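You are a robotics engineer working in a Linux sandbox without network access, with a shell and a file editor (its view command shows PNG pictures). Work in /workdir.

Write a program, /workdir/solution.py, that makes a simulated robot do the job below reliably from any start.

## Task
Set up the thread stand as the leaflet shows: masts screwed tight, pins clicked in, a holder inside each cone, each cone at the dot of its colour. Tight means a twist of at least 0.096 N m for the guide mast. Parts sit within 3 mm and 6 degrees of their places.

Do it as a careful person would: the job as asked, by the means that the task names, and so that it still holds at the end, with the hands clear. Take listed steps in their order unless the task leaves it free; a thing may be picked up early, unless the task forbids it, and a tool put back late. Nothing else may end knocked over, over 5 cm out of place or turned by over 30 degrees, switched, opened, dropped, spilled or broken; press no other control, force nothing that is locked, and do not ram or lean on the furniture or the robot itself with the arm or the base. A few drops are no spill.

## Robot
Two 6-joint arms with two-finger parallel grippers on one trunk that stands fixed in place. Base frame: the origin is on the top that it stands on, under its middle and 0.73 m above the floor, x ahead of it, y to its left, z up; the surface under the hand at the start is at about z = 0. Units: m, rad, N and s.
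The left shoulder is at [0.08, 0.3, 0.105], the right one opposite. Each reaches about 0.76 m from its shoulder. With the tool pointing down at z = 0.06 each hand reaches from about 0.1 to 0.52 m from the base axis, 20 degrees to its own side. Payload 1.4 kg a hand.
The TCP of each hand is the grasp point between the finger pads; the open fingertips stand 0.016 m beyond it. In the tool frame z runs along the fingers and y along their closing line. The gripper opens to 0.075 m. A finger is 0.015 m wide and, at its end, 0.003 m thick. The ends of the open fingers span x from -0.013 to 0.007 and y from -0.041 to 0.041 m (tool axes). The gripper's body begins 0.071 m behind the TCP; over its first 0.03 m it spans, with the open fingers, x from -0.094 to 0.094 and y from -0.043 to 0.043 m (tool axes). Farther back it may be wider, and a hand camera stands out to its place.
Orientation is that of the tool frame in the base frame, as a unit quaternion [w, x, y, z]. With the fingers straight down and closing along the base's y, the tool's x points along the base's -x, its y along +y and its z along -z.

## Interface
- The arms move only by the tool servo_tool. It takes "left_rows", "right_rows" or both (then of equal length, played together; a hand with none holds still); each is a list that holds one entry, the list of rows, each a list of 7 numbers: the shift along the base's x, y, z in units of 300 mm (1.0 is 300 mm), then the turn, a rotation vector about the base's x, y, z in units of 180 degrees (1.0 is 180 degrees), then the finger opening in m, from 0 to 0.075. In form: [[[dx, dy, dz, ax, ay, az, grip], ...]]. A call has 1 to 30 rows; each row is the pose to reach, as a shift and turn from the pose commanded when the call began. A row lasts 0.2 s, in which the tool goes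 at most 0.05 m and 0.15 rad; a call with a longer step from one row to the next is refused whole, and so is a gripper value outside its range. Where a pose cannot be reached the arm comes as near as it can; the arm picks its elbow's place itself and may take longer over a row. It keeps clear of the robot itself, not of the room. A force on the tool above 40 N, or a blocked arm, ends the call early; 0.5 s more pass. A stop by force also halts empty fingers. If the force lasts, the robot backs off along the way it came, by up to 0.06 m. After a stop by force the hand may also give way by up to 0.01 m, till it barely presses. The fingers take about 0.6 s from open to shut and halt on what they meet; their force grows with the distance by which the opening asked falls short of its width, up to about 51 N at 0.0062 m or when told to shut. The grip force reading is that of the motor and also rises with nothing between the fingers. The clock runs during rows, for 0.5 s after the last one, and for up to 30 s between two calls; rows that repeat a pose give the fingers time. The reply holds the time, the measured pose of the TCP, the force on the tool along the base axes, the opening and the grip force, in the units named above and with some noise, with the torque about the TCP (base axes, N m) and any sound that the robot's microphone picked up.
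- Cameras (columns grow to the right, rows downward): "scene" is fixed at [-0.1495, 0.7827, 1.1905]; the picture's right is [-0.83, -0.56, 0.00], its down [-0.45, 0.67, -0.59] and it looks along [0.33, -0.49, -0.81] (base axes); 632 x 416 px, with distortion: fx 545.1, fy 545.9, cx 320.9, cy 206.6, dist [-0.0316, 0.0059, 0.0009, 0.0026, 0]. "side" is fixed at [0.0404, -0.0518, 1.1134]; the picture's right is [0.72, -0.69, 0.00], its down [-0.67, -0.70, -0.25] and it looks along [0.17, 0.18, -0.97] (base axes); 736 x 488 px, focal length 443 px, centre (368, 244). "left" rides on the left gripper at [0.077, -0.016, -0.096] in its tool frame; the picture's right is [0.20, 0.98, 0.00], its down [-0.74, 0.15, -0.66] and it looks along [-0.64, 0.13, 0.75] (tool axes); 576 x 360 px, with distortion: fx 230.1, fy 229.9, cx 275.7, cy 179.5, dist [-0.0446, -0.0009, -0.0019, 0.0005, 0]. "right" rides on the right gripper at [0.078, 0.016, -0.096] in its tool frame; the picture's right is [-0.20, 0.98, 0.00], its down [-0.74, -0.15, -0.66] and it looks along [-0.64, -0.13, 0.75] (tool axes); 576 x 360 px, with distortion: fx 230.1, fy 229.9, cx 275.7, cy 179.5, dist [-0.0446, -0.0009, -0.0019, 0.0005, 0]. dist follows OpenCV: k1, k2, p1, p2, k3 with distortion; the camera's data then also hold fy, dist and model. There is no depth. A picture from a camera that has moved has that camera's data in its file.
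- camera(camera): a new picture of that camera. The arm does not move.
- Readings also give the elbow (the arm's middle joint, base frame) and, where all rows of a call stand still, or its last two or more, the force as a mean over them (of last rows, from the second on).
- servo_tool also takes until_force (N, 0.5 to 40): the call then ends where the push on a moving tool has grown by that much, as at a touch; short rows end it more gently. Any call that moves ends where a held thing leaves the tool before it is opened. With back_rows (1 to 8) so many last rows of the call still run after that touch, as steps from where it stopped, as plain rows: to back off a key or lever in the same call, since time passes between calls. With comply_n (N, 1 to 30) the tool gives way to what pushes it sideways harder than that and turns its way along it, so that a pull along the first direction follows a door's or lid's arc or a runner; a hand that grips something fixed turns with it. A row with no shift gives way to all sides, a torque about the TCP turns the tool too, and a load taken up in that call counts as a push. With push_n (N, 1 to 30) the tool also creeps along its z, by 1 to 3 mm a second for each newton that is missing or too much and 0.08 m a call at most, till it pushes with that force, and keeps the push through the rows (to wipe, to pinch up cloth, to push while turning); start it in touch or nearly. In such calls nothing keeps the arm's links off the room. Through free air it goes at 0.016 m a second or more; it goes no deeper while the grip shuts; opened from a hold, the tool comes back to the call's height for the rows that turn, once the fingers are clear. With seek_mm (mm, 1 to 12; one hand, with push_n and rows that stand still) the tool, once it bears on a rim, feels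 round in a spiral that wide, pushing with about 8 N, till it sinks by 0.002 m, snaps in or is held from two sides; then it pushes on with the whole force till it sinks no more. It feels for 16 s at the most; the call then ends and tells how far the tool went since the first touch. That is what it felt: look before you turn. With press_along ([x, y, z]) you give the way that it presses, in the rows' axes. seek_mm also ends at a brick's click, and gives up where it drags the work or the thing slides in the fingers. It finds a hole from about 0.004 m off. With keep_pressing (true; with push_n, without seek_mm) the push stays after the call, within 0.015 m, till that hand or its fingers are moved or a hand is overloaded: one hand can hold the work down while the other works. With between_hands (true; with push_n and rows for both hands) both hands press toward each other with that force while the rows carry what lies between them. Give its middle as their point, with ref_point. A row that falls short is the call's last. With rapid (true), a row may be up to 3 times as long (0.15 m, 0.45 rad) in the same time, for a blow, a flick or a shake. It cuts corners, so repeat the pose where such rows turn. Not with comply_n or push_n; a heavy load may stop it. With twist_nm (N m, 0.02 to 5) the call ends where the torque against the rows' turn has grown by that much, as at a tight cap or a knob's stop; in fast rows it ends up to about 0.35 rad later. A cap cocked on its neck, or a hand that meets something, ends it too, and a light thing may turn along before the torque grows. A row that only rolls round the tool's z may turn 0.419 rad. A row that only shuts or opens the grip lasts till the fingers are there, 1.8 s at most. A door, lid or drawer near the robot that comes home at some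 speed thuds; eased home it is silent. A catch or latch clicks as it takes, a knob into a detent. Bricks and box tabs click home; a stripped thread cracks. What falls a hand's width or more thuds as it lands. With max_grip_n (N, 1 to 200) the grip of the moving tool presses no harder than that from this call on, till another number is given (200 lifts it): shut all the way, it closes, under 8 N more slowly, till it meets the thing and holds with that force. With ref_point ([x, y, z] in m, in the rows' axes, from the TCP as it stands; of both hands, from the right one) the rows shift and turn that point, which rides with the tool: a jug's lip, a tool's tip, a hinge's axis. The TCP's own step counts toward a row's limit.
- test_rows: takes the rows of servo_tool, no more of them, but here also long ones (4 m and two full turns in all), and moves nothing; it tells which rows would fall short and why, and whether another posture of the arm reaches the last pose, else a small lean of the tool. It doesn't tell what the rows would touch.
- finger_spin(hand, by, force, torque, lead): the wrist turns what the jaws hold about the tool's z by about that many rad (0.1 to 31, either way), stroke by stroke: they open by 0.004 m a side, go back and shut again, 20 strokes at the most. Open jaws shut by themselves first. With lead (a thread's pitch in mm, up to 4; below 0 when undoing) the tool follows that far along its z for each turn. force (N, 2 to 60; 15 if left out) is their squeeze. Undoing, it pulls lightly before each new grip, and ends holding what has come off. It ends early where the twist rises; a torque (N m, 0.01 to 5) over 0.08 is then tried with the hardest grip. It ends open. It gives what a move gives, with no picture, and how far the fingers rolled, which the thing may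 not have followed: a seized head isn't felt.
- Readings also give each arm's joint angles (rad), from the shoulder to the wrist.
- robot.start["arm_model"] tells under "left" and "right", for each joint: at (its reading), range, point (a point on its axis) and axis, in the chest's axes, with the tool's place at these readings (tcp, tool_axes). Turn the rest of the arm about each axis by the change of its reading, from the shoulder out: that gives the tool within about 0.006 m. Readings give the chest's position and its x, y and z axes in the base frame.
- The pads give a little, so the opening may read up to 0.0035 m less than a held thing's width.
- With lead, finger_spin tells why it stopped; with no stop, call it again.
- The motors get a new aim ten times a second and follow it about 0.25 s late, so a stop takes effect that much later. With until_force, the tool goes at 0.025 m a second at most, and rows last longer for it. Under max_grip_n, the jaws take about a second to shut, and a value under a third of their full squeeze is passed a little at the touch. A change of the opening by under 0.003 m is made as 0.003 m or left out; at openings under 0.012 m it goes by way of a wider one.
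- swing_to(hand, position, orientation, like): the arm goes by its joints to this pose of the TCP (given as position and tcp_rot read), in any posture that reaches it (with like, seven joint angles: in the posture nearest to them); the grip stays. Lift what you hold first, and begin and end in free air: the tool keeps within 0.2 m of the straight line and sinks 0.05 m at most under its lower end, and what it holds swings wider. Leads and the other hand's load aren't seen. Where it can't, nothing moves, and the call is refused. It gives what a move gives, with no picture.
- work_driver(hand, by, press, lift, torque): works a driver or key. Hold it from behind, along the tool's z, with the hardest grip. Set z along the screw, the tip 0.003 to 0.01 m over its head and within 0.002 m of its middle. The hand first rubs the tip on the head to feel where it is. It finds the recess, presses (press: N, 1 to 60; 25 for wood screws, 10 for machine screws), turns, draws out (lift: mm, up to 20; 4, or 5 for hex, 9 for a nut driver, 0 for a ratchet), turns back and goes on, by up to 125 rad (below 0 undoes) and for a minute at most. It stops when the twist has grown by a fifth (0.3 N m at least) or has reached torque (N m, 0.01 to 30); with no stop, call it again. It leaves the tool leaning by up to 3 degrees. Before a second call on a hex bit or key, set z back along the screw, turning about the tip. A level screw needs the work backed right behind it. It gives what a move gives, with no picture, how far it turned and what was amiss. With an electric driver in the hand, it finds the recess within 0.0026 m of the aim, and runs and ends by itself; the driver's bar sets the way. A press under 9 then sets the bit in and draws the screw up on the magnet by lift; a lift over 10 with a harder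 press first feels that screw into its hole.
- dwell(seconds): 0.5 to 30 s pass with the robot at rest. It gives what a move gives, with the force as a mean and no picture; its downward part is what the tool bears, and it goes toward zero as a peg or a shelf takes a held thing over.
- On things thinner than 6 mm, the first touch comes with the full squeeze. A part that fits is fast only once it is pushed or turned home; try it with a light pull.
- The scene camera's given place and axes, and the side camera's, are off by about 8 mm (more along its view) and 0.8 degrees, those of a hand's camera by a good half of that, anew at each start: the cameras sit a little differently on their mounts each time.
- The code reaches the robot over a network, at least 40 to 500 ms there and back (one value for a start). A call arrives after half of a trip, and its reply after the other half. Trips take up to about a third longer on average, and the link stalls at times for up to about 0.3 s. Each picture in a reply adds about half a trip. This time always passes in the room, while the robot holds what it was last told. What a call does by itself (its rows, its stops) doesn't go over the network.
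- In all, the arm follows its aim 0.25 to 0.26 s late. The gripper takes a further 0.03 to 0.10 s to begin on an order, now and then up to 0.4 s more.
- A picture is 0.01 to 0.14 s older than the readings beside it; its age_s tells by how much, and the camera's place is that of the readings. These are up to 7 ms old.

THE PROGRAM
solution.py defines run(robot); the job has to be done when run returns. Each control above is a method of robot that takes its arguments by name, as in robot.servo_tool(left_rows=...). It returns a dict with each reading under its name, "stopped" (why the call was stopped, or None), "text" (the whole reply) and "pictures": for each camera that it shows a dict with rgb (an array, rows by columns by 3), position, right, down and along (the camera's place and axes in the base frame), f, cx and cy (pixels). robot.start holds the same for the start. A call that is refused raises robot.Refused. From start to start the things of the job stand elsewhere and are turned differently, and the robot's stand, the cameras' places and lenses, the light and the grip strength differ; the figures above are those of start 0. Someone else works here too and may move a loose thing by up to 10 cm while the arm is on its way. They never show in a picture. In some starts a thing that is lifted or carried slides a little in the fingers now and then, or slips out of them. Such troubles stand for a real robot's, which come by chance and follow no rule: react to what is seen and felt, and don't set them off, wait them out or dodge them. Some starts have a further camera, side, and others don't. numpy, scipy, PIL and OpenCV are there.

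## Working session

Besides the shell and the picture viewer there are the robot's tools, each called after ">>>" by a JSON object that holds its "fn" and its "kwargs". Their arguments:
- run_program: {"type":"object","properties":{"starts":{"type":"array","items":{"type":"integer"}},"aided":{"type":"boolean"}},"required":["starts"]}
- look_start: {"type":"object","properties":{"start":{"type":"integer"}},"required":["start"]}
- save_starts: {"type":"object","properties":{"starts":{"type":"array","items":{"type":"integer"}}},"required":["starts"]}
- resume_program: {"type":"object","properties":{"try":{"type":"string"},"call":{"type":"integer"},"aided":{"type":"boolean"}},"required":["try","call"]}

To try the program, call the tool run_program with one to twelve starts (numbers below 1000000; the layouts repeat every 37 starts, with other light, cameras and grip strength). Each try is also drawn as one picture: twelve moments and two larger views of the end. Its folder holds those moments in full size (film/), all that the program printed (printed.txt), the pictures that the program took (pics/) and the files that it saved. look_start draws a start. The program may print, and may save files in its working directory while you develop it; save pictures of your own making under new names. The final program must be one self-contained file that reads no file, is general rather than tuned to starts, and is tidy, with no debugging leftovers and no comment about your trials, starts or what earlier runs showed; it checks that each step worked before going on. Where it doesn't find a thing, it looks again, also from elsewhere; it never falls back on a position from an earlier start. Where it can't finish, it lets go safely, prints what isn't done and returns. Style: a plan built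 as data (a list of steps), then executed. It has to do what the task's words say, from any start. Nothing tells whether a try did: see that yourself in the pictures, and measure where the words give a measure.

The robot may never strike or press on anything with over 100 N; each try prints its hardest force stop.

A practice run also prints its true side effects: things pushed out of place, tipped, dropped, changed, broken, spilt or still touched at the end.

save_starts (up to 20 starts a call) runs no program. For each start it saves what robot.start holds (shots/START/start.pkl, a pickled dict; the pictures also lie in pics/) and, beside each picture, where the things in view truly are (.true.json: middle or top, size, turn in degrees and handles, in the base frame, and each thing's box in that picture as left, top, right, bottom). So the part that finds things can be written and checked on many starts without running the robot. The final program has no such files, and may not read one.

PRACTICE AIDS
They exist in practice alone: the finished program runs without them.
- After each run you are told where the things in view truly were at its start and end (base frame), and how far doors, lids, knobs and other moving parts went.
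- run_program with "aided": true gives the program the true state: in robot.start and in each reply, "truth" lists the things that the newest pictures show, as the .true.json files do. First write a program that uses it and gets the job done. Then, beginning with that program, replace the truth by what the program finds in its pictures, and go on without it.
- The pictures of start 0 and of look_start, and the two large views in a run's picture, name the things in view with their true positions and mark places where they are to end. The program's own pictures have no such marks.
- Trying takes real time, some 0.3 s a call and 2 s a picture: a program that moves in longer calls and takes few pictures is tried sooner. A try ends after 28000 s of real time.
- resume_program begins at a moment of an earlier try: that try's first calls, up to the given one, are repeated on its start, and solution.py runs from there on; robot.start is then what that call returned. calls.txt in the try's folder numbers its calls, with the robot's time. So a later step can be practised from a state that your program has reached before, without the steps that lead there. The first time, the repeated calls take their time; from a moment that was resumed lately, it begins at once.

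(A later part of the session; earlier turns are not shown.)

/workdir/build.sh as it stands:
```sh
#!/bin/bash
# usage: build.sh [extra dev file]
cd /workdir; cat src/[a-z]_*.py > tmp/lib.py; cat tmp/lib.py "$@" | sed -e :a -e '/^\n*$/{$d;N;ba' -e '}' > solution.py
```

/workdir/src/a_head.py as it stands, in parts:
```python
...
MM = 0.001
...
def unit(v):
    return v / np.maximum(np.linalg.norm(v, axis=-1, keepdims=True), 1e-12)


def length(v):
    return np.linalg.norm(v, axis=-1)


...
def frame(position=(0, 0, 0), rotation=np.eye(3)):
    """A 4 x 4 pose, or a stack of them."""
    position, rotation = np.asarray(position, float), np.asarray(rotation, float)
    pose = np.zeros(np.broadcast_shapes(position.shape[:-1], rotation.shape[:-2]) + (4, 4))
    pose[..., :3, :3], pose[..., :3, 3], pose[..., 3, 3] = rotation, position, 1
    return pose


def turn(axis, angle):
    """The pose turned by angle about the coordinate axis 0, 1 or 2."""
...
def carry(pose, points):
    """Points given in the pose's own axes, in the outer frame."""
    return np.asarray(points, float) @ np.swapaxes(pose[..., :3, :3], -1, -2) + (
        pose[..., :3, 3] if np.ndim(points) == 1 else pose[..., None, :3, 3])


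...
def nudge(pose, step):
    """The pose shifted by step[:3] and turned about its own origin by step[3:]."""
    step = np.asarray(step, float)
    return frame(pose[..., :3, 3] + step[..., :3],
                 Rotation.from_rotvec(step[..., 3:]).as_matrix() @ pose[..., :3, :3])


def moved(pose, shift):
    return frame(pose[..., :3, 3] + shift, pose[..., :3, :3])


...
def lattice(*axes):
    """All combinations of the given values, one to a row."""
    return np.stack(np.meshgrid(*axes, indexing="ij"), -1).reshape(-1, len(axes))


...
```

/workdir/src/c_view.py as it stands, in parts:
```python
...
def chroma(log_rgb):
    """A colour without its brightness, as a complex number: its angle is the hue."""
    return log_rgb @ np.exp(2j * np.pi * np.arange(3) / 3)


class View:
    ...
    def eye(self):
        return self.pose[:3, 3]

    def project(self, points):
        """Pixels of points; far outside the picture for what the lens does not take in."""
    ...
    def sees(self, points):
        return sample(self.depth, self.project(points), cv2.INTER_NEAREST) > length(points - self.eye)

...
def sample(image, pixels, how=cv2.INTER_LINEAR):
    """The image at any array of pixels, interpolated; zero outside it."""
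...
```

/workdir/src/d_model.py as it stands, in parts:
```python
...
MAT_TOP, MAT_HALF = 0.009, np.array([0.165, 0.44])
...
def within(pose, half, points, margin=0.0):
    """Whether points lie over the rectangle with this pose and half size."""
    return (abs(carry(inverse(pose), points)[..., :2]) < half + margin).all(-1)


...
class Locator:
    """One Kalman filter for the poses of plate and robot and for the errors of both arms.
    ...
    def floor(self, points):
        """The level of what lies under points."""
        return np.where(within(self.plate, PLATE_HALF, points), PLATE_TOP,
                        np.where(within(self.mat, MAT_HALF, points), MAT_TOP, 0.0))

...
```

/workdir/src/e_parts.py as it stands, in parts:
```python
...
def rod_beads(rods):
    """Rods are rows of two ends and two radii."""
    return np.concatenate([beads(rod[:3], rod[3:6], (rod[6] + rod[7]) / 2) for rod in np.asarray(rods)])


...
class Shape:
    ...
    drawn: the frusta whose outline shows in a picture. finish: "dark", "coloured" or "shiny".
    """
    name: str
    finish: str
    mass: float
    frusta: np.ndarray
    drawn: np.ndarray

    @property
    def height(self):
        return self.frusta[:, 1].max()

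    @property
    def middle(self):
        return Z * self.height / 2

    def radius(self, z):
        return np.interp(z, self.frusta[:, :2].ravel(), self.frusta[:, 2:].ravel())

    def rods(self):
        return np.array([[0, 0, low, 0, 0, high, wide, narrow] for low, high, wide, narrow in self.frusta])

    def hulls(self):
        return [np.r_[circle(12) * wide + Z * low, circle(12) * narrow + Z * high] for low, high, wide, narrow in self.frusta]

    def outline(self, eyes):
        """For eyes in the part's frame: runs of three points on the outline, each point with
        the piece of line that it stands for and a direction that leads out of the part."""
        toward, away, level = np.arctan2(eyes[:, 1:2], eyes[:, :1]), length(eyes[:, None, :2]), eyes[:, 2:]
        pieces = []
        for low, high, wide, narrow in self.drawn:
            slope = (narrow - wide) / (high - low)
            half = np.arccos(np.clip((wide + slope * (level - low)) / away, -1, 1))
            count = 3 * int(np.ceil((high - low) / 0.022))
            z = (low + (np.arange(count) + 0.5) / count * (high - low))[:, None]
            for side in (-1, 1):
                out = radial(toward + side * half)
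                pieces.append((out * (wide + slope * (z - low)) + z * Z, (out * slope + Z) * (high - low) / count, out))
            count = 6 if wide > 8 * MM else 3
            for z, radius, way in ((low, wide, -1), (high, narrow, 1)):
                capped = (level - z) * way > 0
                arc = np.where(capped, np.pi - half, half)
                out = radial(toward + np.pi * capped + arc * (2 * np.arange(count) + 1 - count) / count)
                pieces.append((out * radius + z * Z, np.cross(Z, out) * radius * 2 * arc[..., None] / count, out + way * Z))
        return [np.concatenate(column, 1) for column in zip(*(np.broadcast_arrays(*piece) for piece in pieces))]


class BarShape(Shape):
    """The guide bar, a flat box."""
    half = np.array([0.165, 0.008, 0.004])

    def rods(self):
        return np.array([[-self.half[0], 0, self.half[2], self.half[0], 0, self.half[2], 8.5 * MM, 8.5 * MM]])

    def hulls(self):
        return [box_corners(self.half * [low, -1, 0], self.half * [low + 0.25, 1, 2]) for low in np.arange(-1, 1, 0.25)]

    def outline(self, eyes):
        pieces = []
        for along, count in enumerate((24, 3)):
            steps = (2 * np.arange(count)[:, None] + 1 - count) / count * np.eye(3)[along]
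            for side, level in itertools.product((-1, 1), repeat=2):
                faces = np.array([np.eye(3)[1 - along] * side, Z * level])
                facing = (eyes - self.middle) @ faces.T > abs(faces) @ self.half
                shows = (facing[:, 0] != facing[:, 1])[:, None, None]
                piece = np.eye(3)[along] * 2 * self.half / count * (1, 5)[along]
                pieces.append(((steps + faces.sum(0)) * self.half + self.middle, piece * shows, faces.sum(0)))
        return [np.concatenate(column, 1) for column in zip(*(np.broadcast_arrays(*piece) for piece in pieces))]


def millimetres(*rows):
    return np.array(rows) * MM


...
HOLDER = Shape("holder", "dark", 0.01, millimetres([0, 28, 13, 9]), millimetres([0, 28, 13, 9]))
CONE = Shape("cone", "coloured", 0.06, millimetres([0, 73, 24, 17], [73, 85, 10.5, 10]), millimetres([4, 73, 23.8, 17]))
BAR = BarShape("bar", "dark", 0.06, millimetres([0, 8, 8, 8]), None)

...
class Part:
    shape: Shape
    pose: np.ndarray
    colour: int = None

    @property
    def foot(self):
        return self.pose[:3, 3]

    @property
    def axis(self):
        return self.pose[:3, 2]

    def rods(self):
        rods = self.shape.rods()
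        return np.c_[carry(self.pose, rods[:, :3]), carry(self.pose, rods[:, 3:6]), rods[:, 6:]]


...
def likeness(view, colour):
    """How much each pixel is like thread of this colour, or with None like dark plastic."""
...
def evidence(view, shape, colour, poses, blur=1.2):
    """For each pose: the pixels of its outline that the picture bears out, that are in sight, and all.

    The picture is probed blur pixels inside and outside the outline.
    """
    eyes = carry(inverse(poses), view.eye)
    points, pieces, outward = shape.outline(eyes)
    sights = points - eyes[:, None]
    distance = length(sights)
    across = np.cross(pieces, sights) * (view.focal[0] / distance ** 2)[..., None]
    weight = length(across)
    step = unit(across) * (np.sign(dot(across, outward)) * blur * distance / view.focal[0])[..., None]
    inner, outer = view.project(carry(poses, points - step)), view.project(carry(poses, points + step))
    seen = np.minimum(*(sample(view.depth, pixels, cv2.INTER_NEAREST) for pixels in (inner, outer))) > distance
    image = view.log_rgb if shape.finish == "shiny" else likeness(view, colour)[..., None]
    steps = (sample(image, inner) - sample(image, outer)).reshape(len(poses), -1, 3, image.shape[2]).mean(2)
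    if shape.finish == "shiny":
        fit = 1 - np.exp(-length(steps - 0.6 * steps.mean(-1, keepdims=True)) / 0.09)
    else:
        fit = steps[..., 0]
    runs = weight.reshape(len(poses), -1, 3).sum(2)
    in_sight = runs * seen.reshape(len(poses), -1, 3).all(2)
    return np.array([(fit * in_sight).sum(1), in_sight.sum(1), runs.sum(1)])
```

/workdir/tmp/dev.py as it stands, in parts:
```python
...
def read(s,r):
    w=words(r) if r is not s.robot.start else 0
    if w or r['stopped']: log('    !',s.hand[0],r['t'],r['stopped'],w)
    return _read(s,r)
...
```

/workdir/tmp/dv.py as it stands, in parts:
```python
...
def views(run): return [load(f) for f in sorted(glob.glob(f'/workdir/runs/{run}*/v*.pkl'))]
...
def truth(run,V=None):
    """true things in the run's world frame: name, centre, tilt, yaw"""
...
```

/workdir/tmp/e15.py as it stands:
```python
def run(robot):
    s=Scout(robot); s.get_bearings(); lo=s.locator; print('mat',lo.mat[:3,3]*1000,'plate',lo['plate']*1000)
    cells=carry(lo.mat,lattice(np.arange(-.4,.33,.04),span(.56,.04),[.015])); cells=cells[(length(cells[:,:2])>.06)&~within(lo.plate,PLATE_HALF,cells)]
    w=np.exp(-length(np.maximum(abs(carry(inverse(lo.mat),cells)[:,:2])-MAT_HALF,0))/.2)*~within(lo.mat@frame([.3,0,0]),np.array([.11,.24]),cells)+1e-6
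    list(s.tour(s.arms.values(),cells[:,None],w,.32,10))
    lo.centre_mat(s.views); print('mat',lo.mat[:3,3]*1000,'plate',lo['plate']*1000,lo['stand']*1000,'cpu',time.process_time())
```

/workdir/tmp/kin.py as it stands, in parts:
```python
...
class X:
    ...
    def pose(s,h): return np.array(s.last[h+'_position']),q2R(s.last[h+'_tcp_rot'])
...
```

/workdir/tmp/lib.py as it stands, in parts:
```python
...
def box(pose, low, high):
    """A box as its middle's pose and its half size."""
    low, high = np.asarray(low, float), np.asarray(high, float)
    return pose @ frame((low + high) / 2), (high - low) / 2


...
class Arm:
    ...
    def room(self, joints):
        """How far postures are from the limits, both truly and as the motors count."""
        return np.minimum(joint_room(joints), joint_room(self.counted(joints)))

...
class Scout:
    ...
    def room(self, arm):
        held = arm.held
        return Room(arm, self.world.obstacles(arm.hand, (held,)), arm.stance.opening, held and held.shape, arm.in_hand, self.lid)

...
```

```bash
cd /workdir && python3 - <<'E'
f='src/e_parts.py'; s=open(f).read()
def sub(a,b):
    global s
    assert a in s,a; s=s.replace(a,b)
sub('''class BarShape(Shape):
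    """The guide bar, a flat box."""
    half = np.array([0.165, 0.008, 0.004])

    def rods(self):
        return np.array([[-self.half[0], 0, self.half[2], self.half[0], 0, self.half[2], 8.5 * MM, 8.5 * MM]])
''','''class BoxShape(Shape):
    """A flat box that lies along its x."""

    def __init__(self, name, finish, mass, size):
        self.half = np.array(size) * MM / 2
        super().__init__(name, finish, mass, np.array([[0, 2 * self.half[2], self.half[1], self.half[1]]]), None)

    def rods(self):
        return np.array([[*(self.half * [-1, 0, 1]), *(self.half * [1, 0, 1]), self.half[1], self.half[1]]])

    def core(self):
        return self.half * lattice([-0.9, -0.45, 0.45, 0.9], [0], [1.5])

    def attitudes(self):
        return turn(2, np.arange(0, np.pi, 0.03))
''')
sub('''    def outline(self, eyes):
        """For eyes''','''    def core(self):
        """Points well inside the part, toward its ends."""
        return np.outer([0.2, 0.7], Z * self.height)

    def attitudes(self):
        """The ways in which it can rest: upright, then lying."""
        low, high, wide, narrow = self.frusta[np.diff(self.frusta[:, :2]).argmax()]
        lying = turn(2, np.arange(16) * np.pi / 8) @ turn(1, np.pi / 2 + np.arctan2(wide - narrow, high - low))
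        return np.r_[[np.eye(4)], lying]

    def outline(self, eyes):
        """For eyes''')
sub('BAR = BarShape("bar", "dark", 0.06, millimetres([0, 8, 8, 8]), None)','''BAR = BoxShape("guide bar", "dark", 0.06, (330, 16, 8))
RACK = BoxShape("rack of pins", "coloured", 0.05, (225, 30, 12))
RACK_HOLES = np.outer(np.arange(-2, 3), X * 0.045)
WOOD = 0.45 * np.exp(0.63j)''')
sub('''    colour: int = None
''','''    colour: complex = None
''')
sub('''    def rods(self):
        rods = self.shape.rods()''','''    @property
    def middle(self):
        return carry(self.pose, self.shape.middle)

    def rods(self):
        rods = self.shape.rods()''')
a=s.index('    image = view.log_rgb if'); b=s.index('    runs = weight.reshape')
s=s[:a]+'''    image = view.log_rgb if shape.finish == "shiny" else likeness(view, colour)[..., None]
    inside, outside = (sample(image, pixels).reshape(len(poses), -1, 3, image.shape[2]) for pixels in (inner, outer))
    steps = inside - outside
    if shape.finish == "shiny":
        contrast = length(steps - 0.6 * steps.mean(-1, keepdims=True)).min(2) ** 2
        fit = contrast / (contrast + 0.06 ** 2) * (abs(chroma(inside.mean(2))) < 0.55)
    else:
        fit = steps.mean((2, 3))
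'''+s[b:]
s+='''def support(views, shape, colour, poses, blur=1.2):
    """The evidence of several views together."""
    total = np.zeros((3, len(poses)))
    middles = carry(poses, shape.middle)
    for view in views:
        ahead = unit(middles - view.eye) @ view.pose[:3, 2]
        near = np.flatnonzero((ahead > 0.45) & (length(middles - view.eye) < 0.5))
        for first in range(0, len(near), 2000):
            total[:, near[first:first + 2000]] += evidence(view, shape, colour, poses[near[first:first + 2000]], blur)
    return total


def share(total, doubt=30):
    """The share of the outline in sight that is borne out; little to go by counts against it."""
    return total[0] / (total[1] + doubt)


def best_pose(views, part, moves, spreads, chance):
    """Fit a part to pictures. moves(steps) gives poses for steps that are about spreads in size."""
    spreads = np.asarray(spreads, float)
    middle, cover = np.zeros(len(spreads)), np.eye(len(spreads))
    par = 0.2 if part.shape.finish == "shiny" else 0.3
    for blur in (2.5, 2, 1.5, 1.2, 1.2, 1.2):
        steps = np.r_[[middle], chance.multivariate_normal(middle, cover, 60 * len(spreads))]
        good, in_sight, _ = support(views, part.shape, part.colour, moves(steps * spreads), min(blur, 1.5) if par < 0.3 else blur)
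        best = steps[np.argsort(par * in_sight - good + 2 * np.log1p(steps ** 2).sum(1))[:6 * len(spreads)]]
        middle, cover = best.mean(0), 1.5 * np.cov(best.T) + 0.1 * cover
    return moves(middle[None] * spreads)[0]


class Finder:
    """Finds the parts that rest on the table in pictures whose poses are known."""

    def __init__(self, locator, chance):
        self.locator, self.chance = locator, chance

    def rested(self, shape, middles, attitudes):
        """Poses with these attitudes, their middles over middles, let down on what is under them."""
        poses = moved(attitudes, middles - carry(attitudes, shape.middle))
        corners = carry(poses, np.concatenate(shape.hulls()))
        return moved(poses, Z * (self.locator.floor(corners) - corners[..., 2]).max(-1)[..., None])

    def fit(self, views, part, reach):
        """Bring the pose of a resting part into line with the pictures; gives the evidence."""
        shape, start = part.shape, part.pose
        middle, attitude = part.middle, frame(0 * Z, start[:3, :3])
        floors = self.locator.floor(carry(start, np.concatenate(shape.hulls())) * 1.0)
        if isinstance(shape, BoxShape):
            spreads = [reach, reach, 0.003 if shape is BAR else 1e-5, 4 * reach]

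            def moves(steps):
                return nudge(start, np.insert(steps, [3, 3], 0, 1))
        elif part.seated:
            spreads = [reach, reach]

            def moves(steps):
                return moved(start, np.c_[steps, np.zeros(len(steps))])
        else:
            tipping = 0.25 if np.ptp(floors) else 1e-4
            spreads = [reach, reach, tipping, tipping, 0.15]

            def moves(steps):
                return self.rested(shape, middle + steps[:, :3] * [1, 1, 0], nudge(attitude, np.c_[0 * steps[:, :3], steps[:, 2:]]))
        part.pose = best_pose(views, part, moves, spreads, self.chance)
        return support(views, shape, part.colour, part.pose[None])[:, 0]

    def search(self, views, shape, colour, cells, taken):
        """The parts of one kind that the pictures show over cells, the surest first.

        taken: the parts that are known already.
        """
        def filled(points):
            like, count = 0, 0.1
            for view in views:
                seen = view.sees(points) & (length(points - view.eye) < 0.5)
                like, count = like + seen * sample(likeness(view, colour), view.project(points)), count + seen
            return (like + 0.05) / count

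        cells = cells + Z * self.locator.floor(cells)[:, None]
        levels = {shape.height / 2, shape.radius(shape.height / 2)}
        cells = cells[np.max([filled(cells + Z * level) for level in levels], 0) > 0.55]
        if not len(cells):
            return []
        poses = self.rested(shape, cells[:, None], shape.attitudes()).reshape(-1, 4, 4)
        poses = poses[filled(carry(poses, shape.core())).min(1) > 0.4]
        poses = poses[self.chance.permutation(len(poses))[:8000]]
        scores = share(support(views, shape, colour, poses, 3)) + 0.05 * (poses[:, 2, 2] > 0.9)
        found = []
        for part in peaks_among(shape, colour, poses, scores, taken, 0.3):
            total = self.fit(views, part, 3 * MM)
            if share(total) > 0.45 and not any(clash(part, other) for _, other in found):
                found.append((share(total), part))
        return [part for _, part in sorted(found, key=lambda pair: -pair[0])]


def clash(part, other):
    """Whether two parts would take the same room."""
    mine, theirs = rod_beads(part.rods()), rod_beads(other.rods())
    return (length(mine[:, None, :3] - theirs[:, :3]) < 0.75 * (mine[:, 3:] + theirs[:, 3])).any()


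def peaks_among(shape, colour, poses, scores, taken, least, most=10):
    """Yield the poses that score best, and at least so much, in their neighbourhoods."""
    scores, middles = scores.copy(), carry(poses, shape.middle)
    for _ in range(most):
        if not len(scores) or scores.max() < least:
            return
        best = scores.argmax()
        part = Part(shape, poses[best], colour)
        part.score = scores[best]
        scores[length(middles - middles[best]) < max(0.022, shape.height / 3)] = 0
        if not any(clash(part, other) for other in taken):
            yield part


'''
sub('''    colour: complex = None
''','''    colour: complex = None
    seated: bool = False
''')
open(f,'w').write(s)
E
./build.sh tmp/dev.py tmp/e15.py; cd tmp; cat > p5.py <<'E'
from dv import *
def setup(run):
    V=views(run); T,mat=truth(run,V); V=[v for v in V if v.ok]; lo=Locator({}); lo.mat=mat; P=V[-1].plate; lo.state[:3]=[*P[:2,3],np.arctan2(P[1,0],P[0,0])]
    return V,T,lo,Finder(lo,np.random.default_rng(0))
if __name__=='__main__':
  for run in sys.argv[1:]:
    V,T,lo,F=setup(run); print(run)
    for sh,col,st in [(BAR,None,.005),(RACK,WOOD,.006),(HOLDER,None,.004)]+[(CONE,c,.008) for c in V[-1].dots]:
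        t=time.time(); cells=carry(lo.mat,lattice(np.arange(-.43,.38,st),np.arange(-.65,.57,st),[-MAT_TOP]))
        if isinstance(sh,BoxShape): cells=cells[within(lo.mat,MAT_HALF,cells)]
        R=F.search(V,sh,col,cells,[]); print(' ',sh.name,'%.1fs'%(time.time()-t),end=': ')
        for p in R:
            tr=[(q,tl) for n,q,tl in T if n==sh.name.split()[-1]] or [(carry(lo.mat,np.array([.09,-.315,.006])),0)]; q,tl=min(tr,key=lambda x:length(x[0]-p.middle)); e=support(V,sh,col,p.pose[None])[:,0]
            print('%.2f/%.2f'%(p.score,share(e)),np.round((p.middle-q)*1000).astype(int),'t%d/%d'%(np.degrees(np.arccos(min(p.axis[2],1))),tl),end='; ')
        print()
E
python3 p5.py 028_start0 028_start8 028_start19
```

```text
028_start0
  guide bar 3.0s: 0.72/0.69 [ 0  0 -1] t0/0; 
  rack of pins 9.8s: 
  holder 4.3s: 0.81/0.65 [0 0 0] t0/0; 0.70/0.61 [1 0 0] t0/0; 0.83/0.60 [0 0 0] t0/0; 0.78/0.54 [0 0 0] t0/0; 
  cone 0.8s: 
  cone 0.4s: 0.54/0.48 [ 0 -2  0] t95/95; 
  cone 0.9s: 
  cone 0.4s: 
  cone 0.9s: 0.89/0.57 [1 1 0] t0/0; 
028_start8
  guide bar 1.8s: 0.83/0.79 [0 0 0] t0/0; 
  rack of pins 8.1s: 
  holder 3.7s: 0.91/0.68 [0 0 0] t0/0; 0.81/0.62 [ 1 -1  0] t0/0; 0.83/0.59 [1 1 0] t0/0; 0.72/0.55 [1 1 0] t0/0; 
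  cone 0.6s: 0.68/0.51 [3 2 0] t0/0; 
  cone 0.4s: 
  cone 0.7s: 
  cone 0.5s: 
  cone 0.7s: 0.92/0.53 [1 1 0] t0/0; 
028_start19
  guide bar 1.8s: 0.77/0.62 [ 1  0 -1] t0/0; 
  rack of pins 10.2s: 
  holder 4.1s: 
  cone 0.8s: 
  cone 0.5s: 0.75/0.65 [1 1 0] t2/0; 
  cone 0.5s: 
  cone 0.3s: 
  cone 0.8s: 0.83/0.63 [1 2 0] t0/0; 
```

```bash
cd /workdir; ls; ls src tmp | head -120; wc -l src/*
```

```text
build.sh
pics
runs
shots
solution.py
src
start0
tmp
src:
a_head.py
b_kin.py
c_view.py
d_model.py
e_parts.py
f_plan.py
g_arm.py
i_look.py

tmp:
a1.py
a2.py
a3.py
cal.pkl
cal0.py
cal1.py
cal2.py
cal3.py
cal4.py
cal5.pkl
dev.py
dry.py
dv.py
e1.py
e10.py
e11.py
e12.py
e13.py
e14.py
e15.py
e2.py
e3.py
e4.py
e5.py
e6.py
e7.py
e8.py
e9.py
exp_head.py
fr.py
g1.py
g2.py
g3.py
g4.py
k.pkl
k1.py
k2.py
k3.py
k4.py
k5.py
k6.py
kin.py
lay.py
lib.py
m.png
m1.png
mont.py
o1.py
ortho.py
p0.py
p1.py
p2.py
p3.py
p4.py
p5
p5.py
s0_scene.png
s0_side.png
s_cal.pkl
s_cal2.pkl
s_cone.pkl
s_mast.pkl
s_mast2.pkl
s_mast3.pkl
s_pins.pkl
s_seek.pkl
s_spin.pkl
t1.py
t2.py
t3.py
t4.py
t5.py
t6.py
t7.py
t8.py
t9.py
view.py
  115 src/a_head.py
   87 src/b_kin.py
  130 src/c_view.py
  469 src/d_model.py
  303 src/e_parts.py
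  217 src/f_plan.py
  162 src/g_arm.py
  127 src/i_look.py
 1610 total
```

```bash
cd /workdir; cat src/a_head.py src/b_kin.py src/c_view.py
```

```text
"""Sets up the thread stand: masts, pins, holders, cones and guide bar.

The arms' own readings are a few degrees off, so every picture of a hand's camera is
matched against the base plate, the grid of the mat and the hand's fingertips, and a
filter learns from that where the hands truly are. The parts are found in the same
pictures. The job is a list of steps; each is checked before the next one begins.
Units: m, rad, N.
"""
import itertools
from dataclasses import dataclass, field

import cv2
import numpy as np
from scipy.sparse.csgraph import dijkstra
from scipy.spatial.transform import Rotation

HANDS = {"left": 1, "right": -1}
X, Y, Z = np.eye(3)
MM = 0.001


class Trouble(Exception):
    """An attempt did not work out; the step may be tried again."""


# ---------------------------------------------------------------- geometry

def unit(v):
    return v / np.maximum(np.linalg.norm(v, axis=-1, keepdims=True), 1e-12)


def length(v):
    return np.linalg.norm(v, axis=-1)


def dot(a, b):
    return np.sum(a * b, axis=-1)


def frame(position=(0, 0, 0), rotation=np.eye(3)):
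    """A 4 x 4 pose, or a stack of them."""
    position, rotation = np.asarray(position, float), np.asarray(rotation, float)
    pose = np.zeros(np.broadcast_shapes(position.shape[:-1], rotation.shape[:-2]) + (4, 4))
    pose[..., :3, :3], pose[..., :3, 3], pose[..., 3, 3] = rotation, position, 1
    return pose


def turn(axis, angle):
    """The pose turned by angle about the coordinate axis 0, 1 or 2."""
    pose = frame(np.zeros(np.shape(angle) + (3,)))
    i, j = (axis + 1) % 3, (axis + 2) % 3
    pose[..., i, i] = pose[..., j, j] = np.cos(angle)
    pose[..., j, i] = np.sin(angle)
    pose[..., i, j] = -pose[..., j, i]
    return pose


def inverse(pose):
    back = np.swapaxes(pose[..., :3, :3], -1, -2)
    return frame(-(back @ pose[..., :3, 3:])[..., 0], back)


def carry(pose, points):
    """Points given in the pose's own axes, in the outer frame."""
    return np.asarray(points, float) @ np.swapaxes(pose[..., :3, :3], -1, -2) + (
        pose[..., :3, 3] if np.ndim(points) == 1 else pose[..., None, :3, 3])


def twist(start, end):
    """The shift and the rotation vector that lead from one pose to another."""
    spin = Rotation.from_matrix(end[..., :3, :3] @ np.swapaxes(start[..., :3, :3], -1, -2))
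    return np.concatenate([end[..., :3, 3] - start[..., :3, 3], spin.as_rotvec()], -1)


def nudge(pose, step):
    """The pose shifted by step[:3] and turned about its own origin by step[3:]."""
    step = np.asarray(step, float)
    return frame(pose[..., :3, 3] + step[..., :3],
                 Rotation.from_rotvec(step[..., 3:]).as_matrix() @ pose[..., :3, :3])


def moved(pose, shift):
    return frame(pose[..., :3, 3] + shift, pose[..., :3, :3])


def axis_frame(foot, axis):
    """A pose at foot with its z along axis."""
    axis = unit(np.asarray(axis, float))
    side = unit(np.cross(np.where(abs(axis[..., 2:]) > 0.7, Y, Z), axis))
    return frame(foot, np.stack([side, np.cross(axis, side), axis], -1))


def angle_between(a, b):
    return np.arctan2(length(np.cross(a, b)), dot(a, b))


def lattice(*axes):
    """All combinations of the given values, one to a row."""
    return np.stack(np.meshgrid(*axes, indexing="ij"), -1).reshape(-1, len(axes))


def span(reach, step):
    """Values from -reach to reach, zero among them."""
    count = int(round(reach / step))
    return np.arange(-count, count + 1) * step


def radial(angle):
    return np.stack([np.cos(angle), np.sin(angle), 0 * angle], -1)


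def circle(count):
    return radial(np.arange(count) * 2 * np.pi / count)


# ---------------------------------------------------------------- kinematics
# Joints, the same for both arms: yaw, shoulder, elbow, wrist pitch, wrist tilt, roll.

UPPER_ARM, FOREARM, WRIST = 0.264, np.array([0.245, 0, 0.06]), 0.074
SHOULDER_OUT = 0.02
FLANGE = turn(1, np.pi) @ frame([0.044, 0, 0.1662])
LOWEST = np.array([-2.5, -1.53, 0.035, -1.536, -1.53, -2.059])
HIGHEST = np.array([2.5, 2.05, 3.05, 1.536, 1.53, 2.059])
JOINT_AXES = (2, 1, 1, 1, 0, 2)


def arm_root(hand):
    return np.array([0.06, 0.3 * HANDS[hand], 0.105])


def links(hand, q):
    """The frames behind the six joints and the tool's frame, for a stack of postures."""
    q = np.asarray(q, float) - [0, 0, np.pi / 2, np.pi / 2, 0, 0]
    steps = (arm_root(hand), X * SHOULDER_OUT, Z * UPPER_ARM, FOREARM, -Z * WRIST, 0 * Z)
    pose, frames = np.eye(4), []
    for joint, (step, axis) in enumerate(zip(steps, JOINT_AXES)):
        link = turn(axis, q[..., joint])
        link[..., :3, 3] = step
        pose = pose @ link
        frames.append(pose)
    return np.stack(frames + [pose @ FLANGE], -3)


def forward(hand, q):
    return links(hand, q)[..., 6, :, :]


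def posture(hand, tool):
    """The elbow-up joint angles for tool poses; NaN where they are too far away."""
    flange = tool @ inverse(FLANGE)
    wrist = flange[..., :3, 3] - arm_root(hand)
    yaw = np.arctan2(wrist[..., 1], wrist[..., 0])
    m = turn(2, -yaw) @ flange
    tilt = -np.arcsin(np.clip(m[..., 1, 2], -1, 1))
    pitch = np.arctan2(m[..., 0, 2], m[..., 2, 2])
    roll = np.arctan2(m[..., 1, 0], m[..., 1, 1])
    out = length(wrist[..., :2]) - SHOULDER_OUT + WRIST * np.sin(pitch)
    up = wrist[..., 2] + WRIST * np.cos(pitch)
    fore = length(FOREARM)
    with np.errstate(invalid="ignore"):
        bend = np.arccos((out ** 2 + up ** 2 - UPPER_ARM ** 2 - fore ** 2) / (2 * UPPER_ARM * fore))
    shoulder = np.arctan2(out, up) - np.arctan2(fore * np.sin(bend), UPPER_ARM + fore * np.cos(bend))
    elbow = bend + np.arctan2(FOREARM[2], FOREARM[0])
    return np.stack([yaw, shoulder, elbow, pitch + np.pi - shoulder - elbow, tilt, roll], -1)


def joint_room(q):
    """How far postures are from the nearest joint limit, a stretched elbow counting as one."""
    room = np.minimum(q - LOWEST - [0, 0, 0.5, 0, 0, 0], HIGHEST - q).min(-1)
    return np.nan_to_num(room, nan=-1)


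def joint_twists(frames, point):
    """Shift of point and turn per radian of each joint: 6 x 6, a joint to a column."""
    axes = np.stack([frames[..., j, :3, axis] for j, axis in enumerate(JOINT_AXES)], -2)
    shifts = np.cross(axes, point[..., None, :] - frames[..., :6, :3, 3])
    return np.swapaxes(np.concatenate([shifts, axes], -1), -1, -2)


def weight_torques(hand, q, load):
    """The torque of the arm's weight, and of load kg in the hand, about each joint."""
    frames = links(hand, q)
    at = frames[..., :3, 3]
    masses = ((1, (at[..., 1, :] + at[..., 2, :]) / 2, 1.2), (2, (at[..., 2, :] + at[..., 3, :]) / 2, 1.0),
              (3, (at[..., 3, :] + at[..., 4, :]) / 2, 0.45), (4, at[..., 4, :], 0.4),
              (5, at[..., 4, :] + 0.07 * frames[..., 6, :3, 2], 0.7), (5, at[..., 6, :], load))
    return sum(-9.81 * mass * joint_twists(frames, middle)[..., 2, :] * (np.arange(6) <= link)
               for link, middle, mass in masses)


def read_pose(reply, hand):
    w, *xyz = reply[hand + "_tcp_rot"]
    return frame(reply[hand + "_position"], Rotation.from_quat([*xyz, w]).as_matrix())


def leaning_tool(hand, position, lean=0.0, yaw=0.0):
    """The tool pointing down, leant outward from the arm's root and rolled by yaw."""
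    away = np.asarray(position) - arm_root(hand)
    spin = turn(2, np.arctan2(away[1], away[0])) @ turn(1, -lean) @ turn(2, yaw) @ turn(1, np.pi)
    return moved(spin, position)


# ---------------------------------------------------------------- pictures

def chroma(log_rgb):
    """A colour without its brightness, as a complex number: its angle is the hue."""
    return log_rgb @ np.exp(2j * np.pi * np.arange(3) / 3)


class View:
    """One picture with its lens and the pose of its camera.

    depth tells for each pixel how far the sight is free of the things that are known.
    """

    def __init__(self, picture):
        self.raw = np.asarray(picture["rgb"])[..., :3].astype(np.float32)
        self.focal = np.array([picture["f"], picture.get("fy", picture["f"])])
        self.centre = np.array([picture["cx"], picture["cy"]])
        self.dist = np.array(picture.get("dist", np.zeros(5)), float)
        u, _, v = np.linalg.svd(np.array([picture["right"], picture["down"], picture["along"]]).T)
        self.pose = frame(picture["position"], u @ v)
        self.depth = np.zeros(self.raw.shape[:2], np.float32)
        self.depth[3:-3, 3:-3] = 9
        self.balance(np.percentile(self.raw[::4, ::4].reshape(-1, 3), 95, axis=0))

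    def balance(self, white):
        """Scale the colours so that white becomes 1."""
        self.rgb = (self.raw + 2) / (np.asarray(white, np.float32) + 2)
        self.light, self.log_rgb = np.log(self.rgb.mean(2)), np.log(self.rgb)
        self.tint = np.stack([chroma(self.log_rgb).real, chroma(self.log_rgb).imag], -1)
        self.likenesses = {}
        self.whiteness = cv2.GaussianBlur(self.rgb.min(2), (0, 0), 0.6)

    @property
    def eye(self):
        return self.pose[:3, 3]

    def project(self, points):
        """Pixels of points; far outside the picture for what the lens does not take in."""
        local = (points - self.eye) @ self.pose[:3, :3]
        depth = np.maximum(local[..., 2], 1e-3)
        x, y = np.clip(local[..., 0] / depth, -2, 2), np.clip(local[..., 1] / depth, -1.5, 1.5)
        k1, k2, p1, p2, k3 = self.dist
        r2 = x * x + y * y
        radial = 1 + np.minimum(r2, 3) * (k1 + np.minimum(r2, 3) * (k2 + np.minimum(r2, 3) * k3))
        bent = np.stack([x * radial + 2 * p1 * x * y + p2 * (r2 + 2 * x * x),
                         y * radial + 2 * p2 * x * y + p1 * (r2 + 2 * y * y)], -1)
        return bent * self.focal + self.centre

    def rays(self, pixels):
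        flat = ((np.asarray(pixels, float) - self.centre) / self.focal).reshape(-1, 1, 2)
        flat = cv2.undistortPoints(flat, np.eye(3), self.dist)[:, 0]
        return unit(np.c_[flat, np.ones(len(flat))] @ self.pose[:3, :3].T)

    def on_level(self, pixels, z):
        """Where the rays of pixels meet the level z."""
        rays = self.rays(pixels)
        return self.eye + rays * ((z - self.eye[2]) / np.minimum(rays[:, 2:], -0.02))

    def gradient(self, points, normals):
        """Pixels that each point moves along its normal in the picture, per metre in space."""
        return np.stack([dot(self.project(points + 1e-5 * step) - self.project(points - 1e-5 * step), normals)
                         for step in (X, Y, Z)], -1) / 2e-5

    def across(self, points, along, toward):
        """Pixels of points on lines, and the lines' normals in the picture on the side of toward."""
        pixels = self.project(points)
        tangents = unit(self.project(points + 1e-4 * along) - pixels)
        normals = tangents[..., ::-1] * [-1, 1]
        side = np.sign(dot(self.project(points + 1e-4 * toward) - pixels, normals))
        return pixels, normals * side[..., None]

    def sees(self, points):
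        return sample(self.depth, self.project(points), cv2.INTER_NEAREST) > length(points - self.eye)

    def hide_hull(self, corners, grow):
        """Leave out the pixels of a convex body close to the camera."""
        hull = cv2.convexHull(np.round(self.project(corners)).astype(np.int32))
        cv2.fillConvexPoly(self.depth, hull, 0)
        cv2.polylines(self.depth, [hull], True, 0, 2 * grow + 1)

    def hide_behind(self, spheres):
        """Leave out what lies behind these spheres."""
        ahead = (spheres[:, :3] - self.eye) @ self.pose[:3, 2]
        spheres, ahead = spheres[ahead > 2 * spheres[:, 3]], ahead[ahead > 2 * spheres[:, 3]]
        ends, depth = length(spheres[:, :3] - self.eye) + 2 * spheres[:, 3], np.full_like(self.depth, 9)
        pixels, sizes = self.project(spheres[:, :3]), self.focal[0] * spheres[:, 3] / ahead
        for i in np.argsort(-ends):
            cv2.circle(depth, np.round(pixels[i]).astype(int).tolist(), int(sizes[i]), ends[i], -1)
        self.depth = np.minimum(self.depth, depth)


def sample(image, pixels, how=cv2.INTER_LINEAR):
    """The image at any array of pixels, interpolated; zero outside it."""
    pixels = np.asarray(pixels, np.float32)
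    count, width = pixels.size // 2, 1024
    rows = np.zeros(((count // width + 1) * width, 2), np.float32)
    rows[:count] = pixels.reshape(-1, 2)
    values = cv2.remap(image, rows.reshape(-1, width, 2), None, how)
    return values.reshape((-1,) + image.shape[2:])[:count].reshape(pixels.shape[:-1] + image.shape[2:])


def profiles(image, pixels, normals, reach, smear=0.0):
    """The image along each normal in quarter pixels, averaged sideways by smear pixels."""
    steps = span(reach, 0.25)[:, None, None] * normals[:, None, None]
    sideways = span(smear, 1.5)[:, None] * (normals[:, ::-1] * [-1, 1])[:, None, None]
    return sample(image, pixels[:, None, None] + steps + sideways).mean(2)


def peaks(response):
    """The offset in pixels and the height of the strongest peak in each profile."""
    offsets = (np.arange(response.shape[1]) - response.shape[1] // 2) * 0.25
    best, height = response.argmax(1), response.max(1)
    weight = np.clip(response - 0.5 * height[:, None], 0, None) * (abs(offsets - offsets[best, None]) < 2)
    inside = (best > 0) & (best < len(offsets) - 1)
    return weight @ offsets / (weight.sum(1) + 1e-9), height * inside


def find_edges(image, pixels, normals, reach):
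    """The steps from bright to dark along the normals: offsets and heights."""
    values = profiles(image, pixels, normals, reach + 0.5)
    return peaks(values[:, :-4] - values[:, 4:])


def find_ridges(image, pixels, normals, reach):
    """The thin bright lines across the normals: offsets and heights."""
    values = profiles(image, pixels, normals, reach + 2, smear=3)
    before, middle, after = values[:, :-16], values[:, 8:-8], values[:, 16:]
    return peaks(middle - (before + after) / 2 - abs(before - after) / 4)
```

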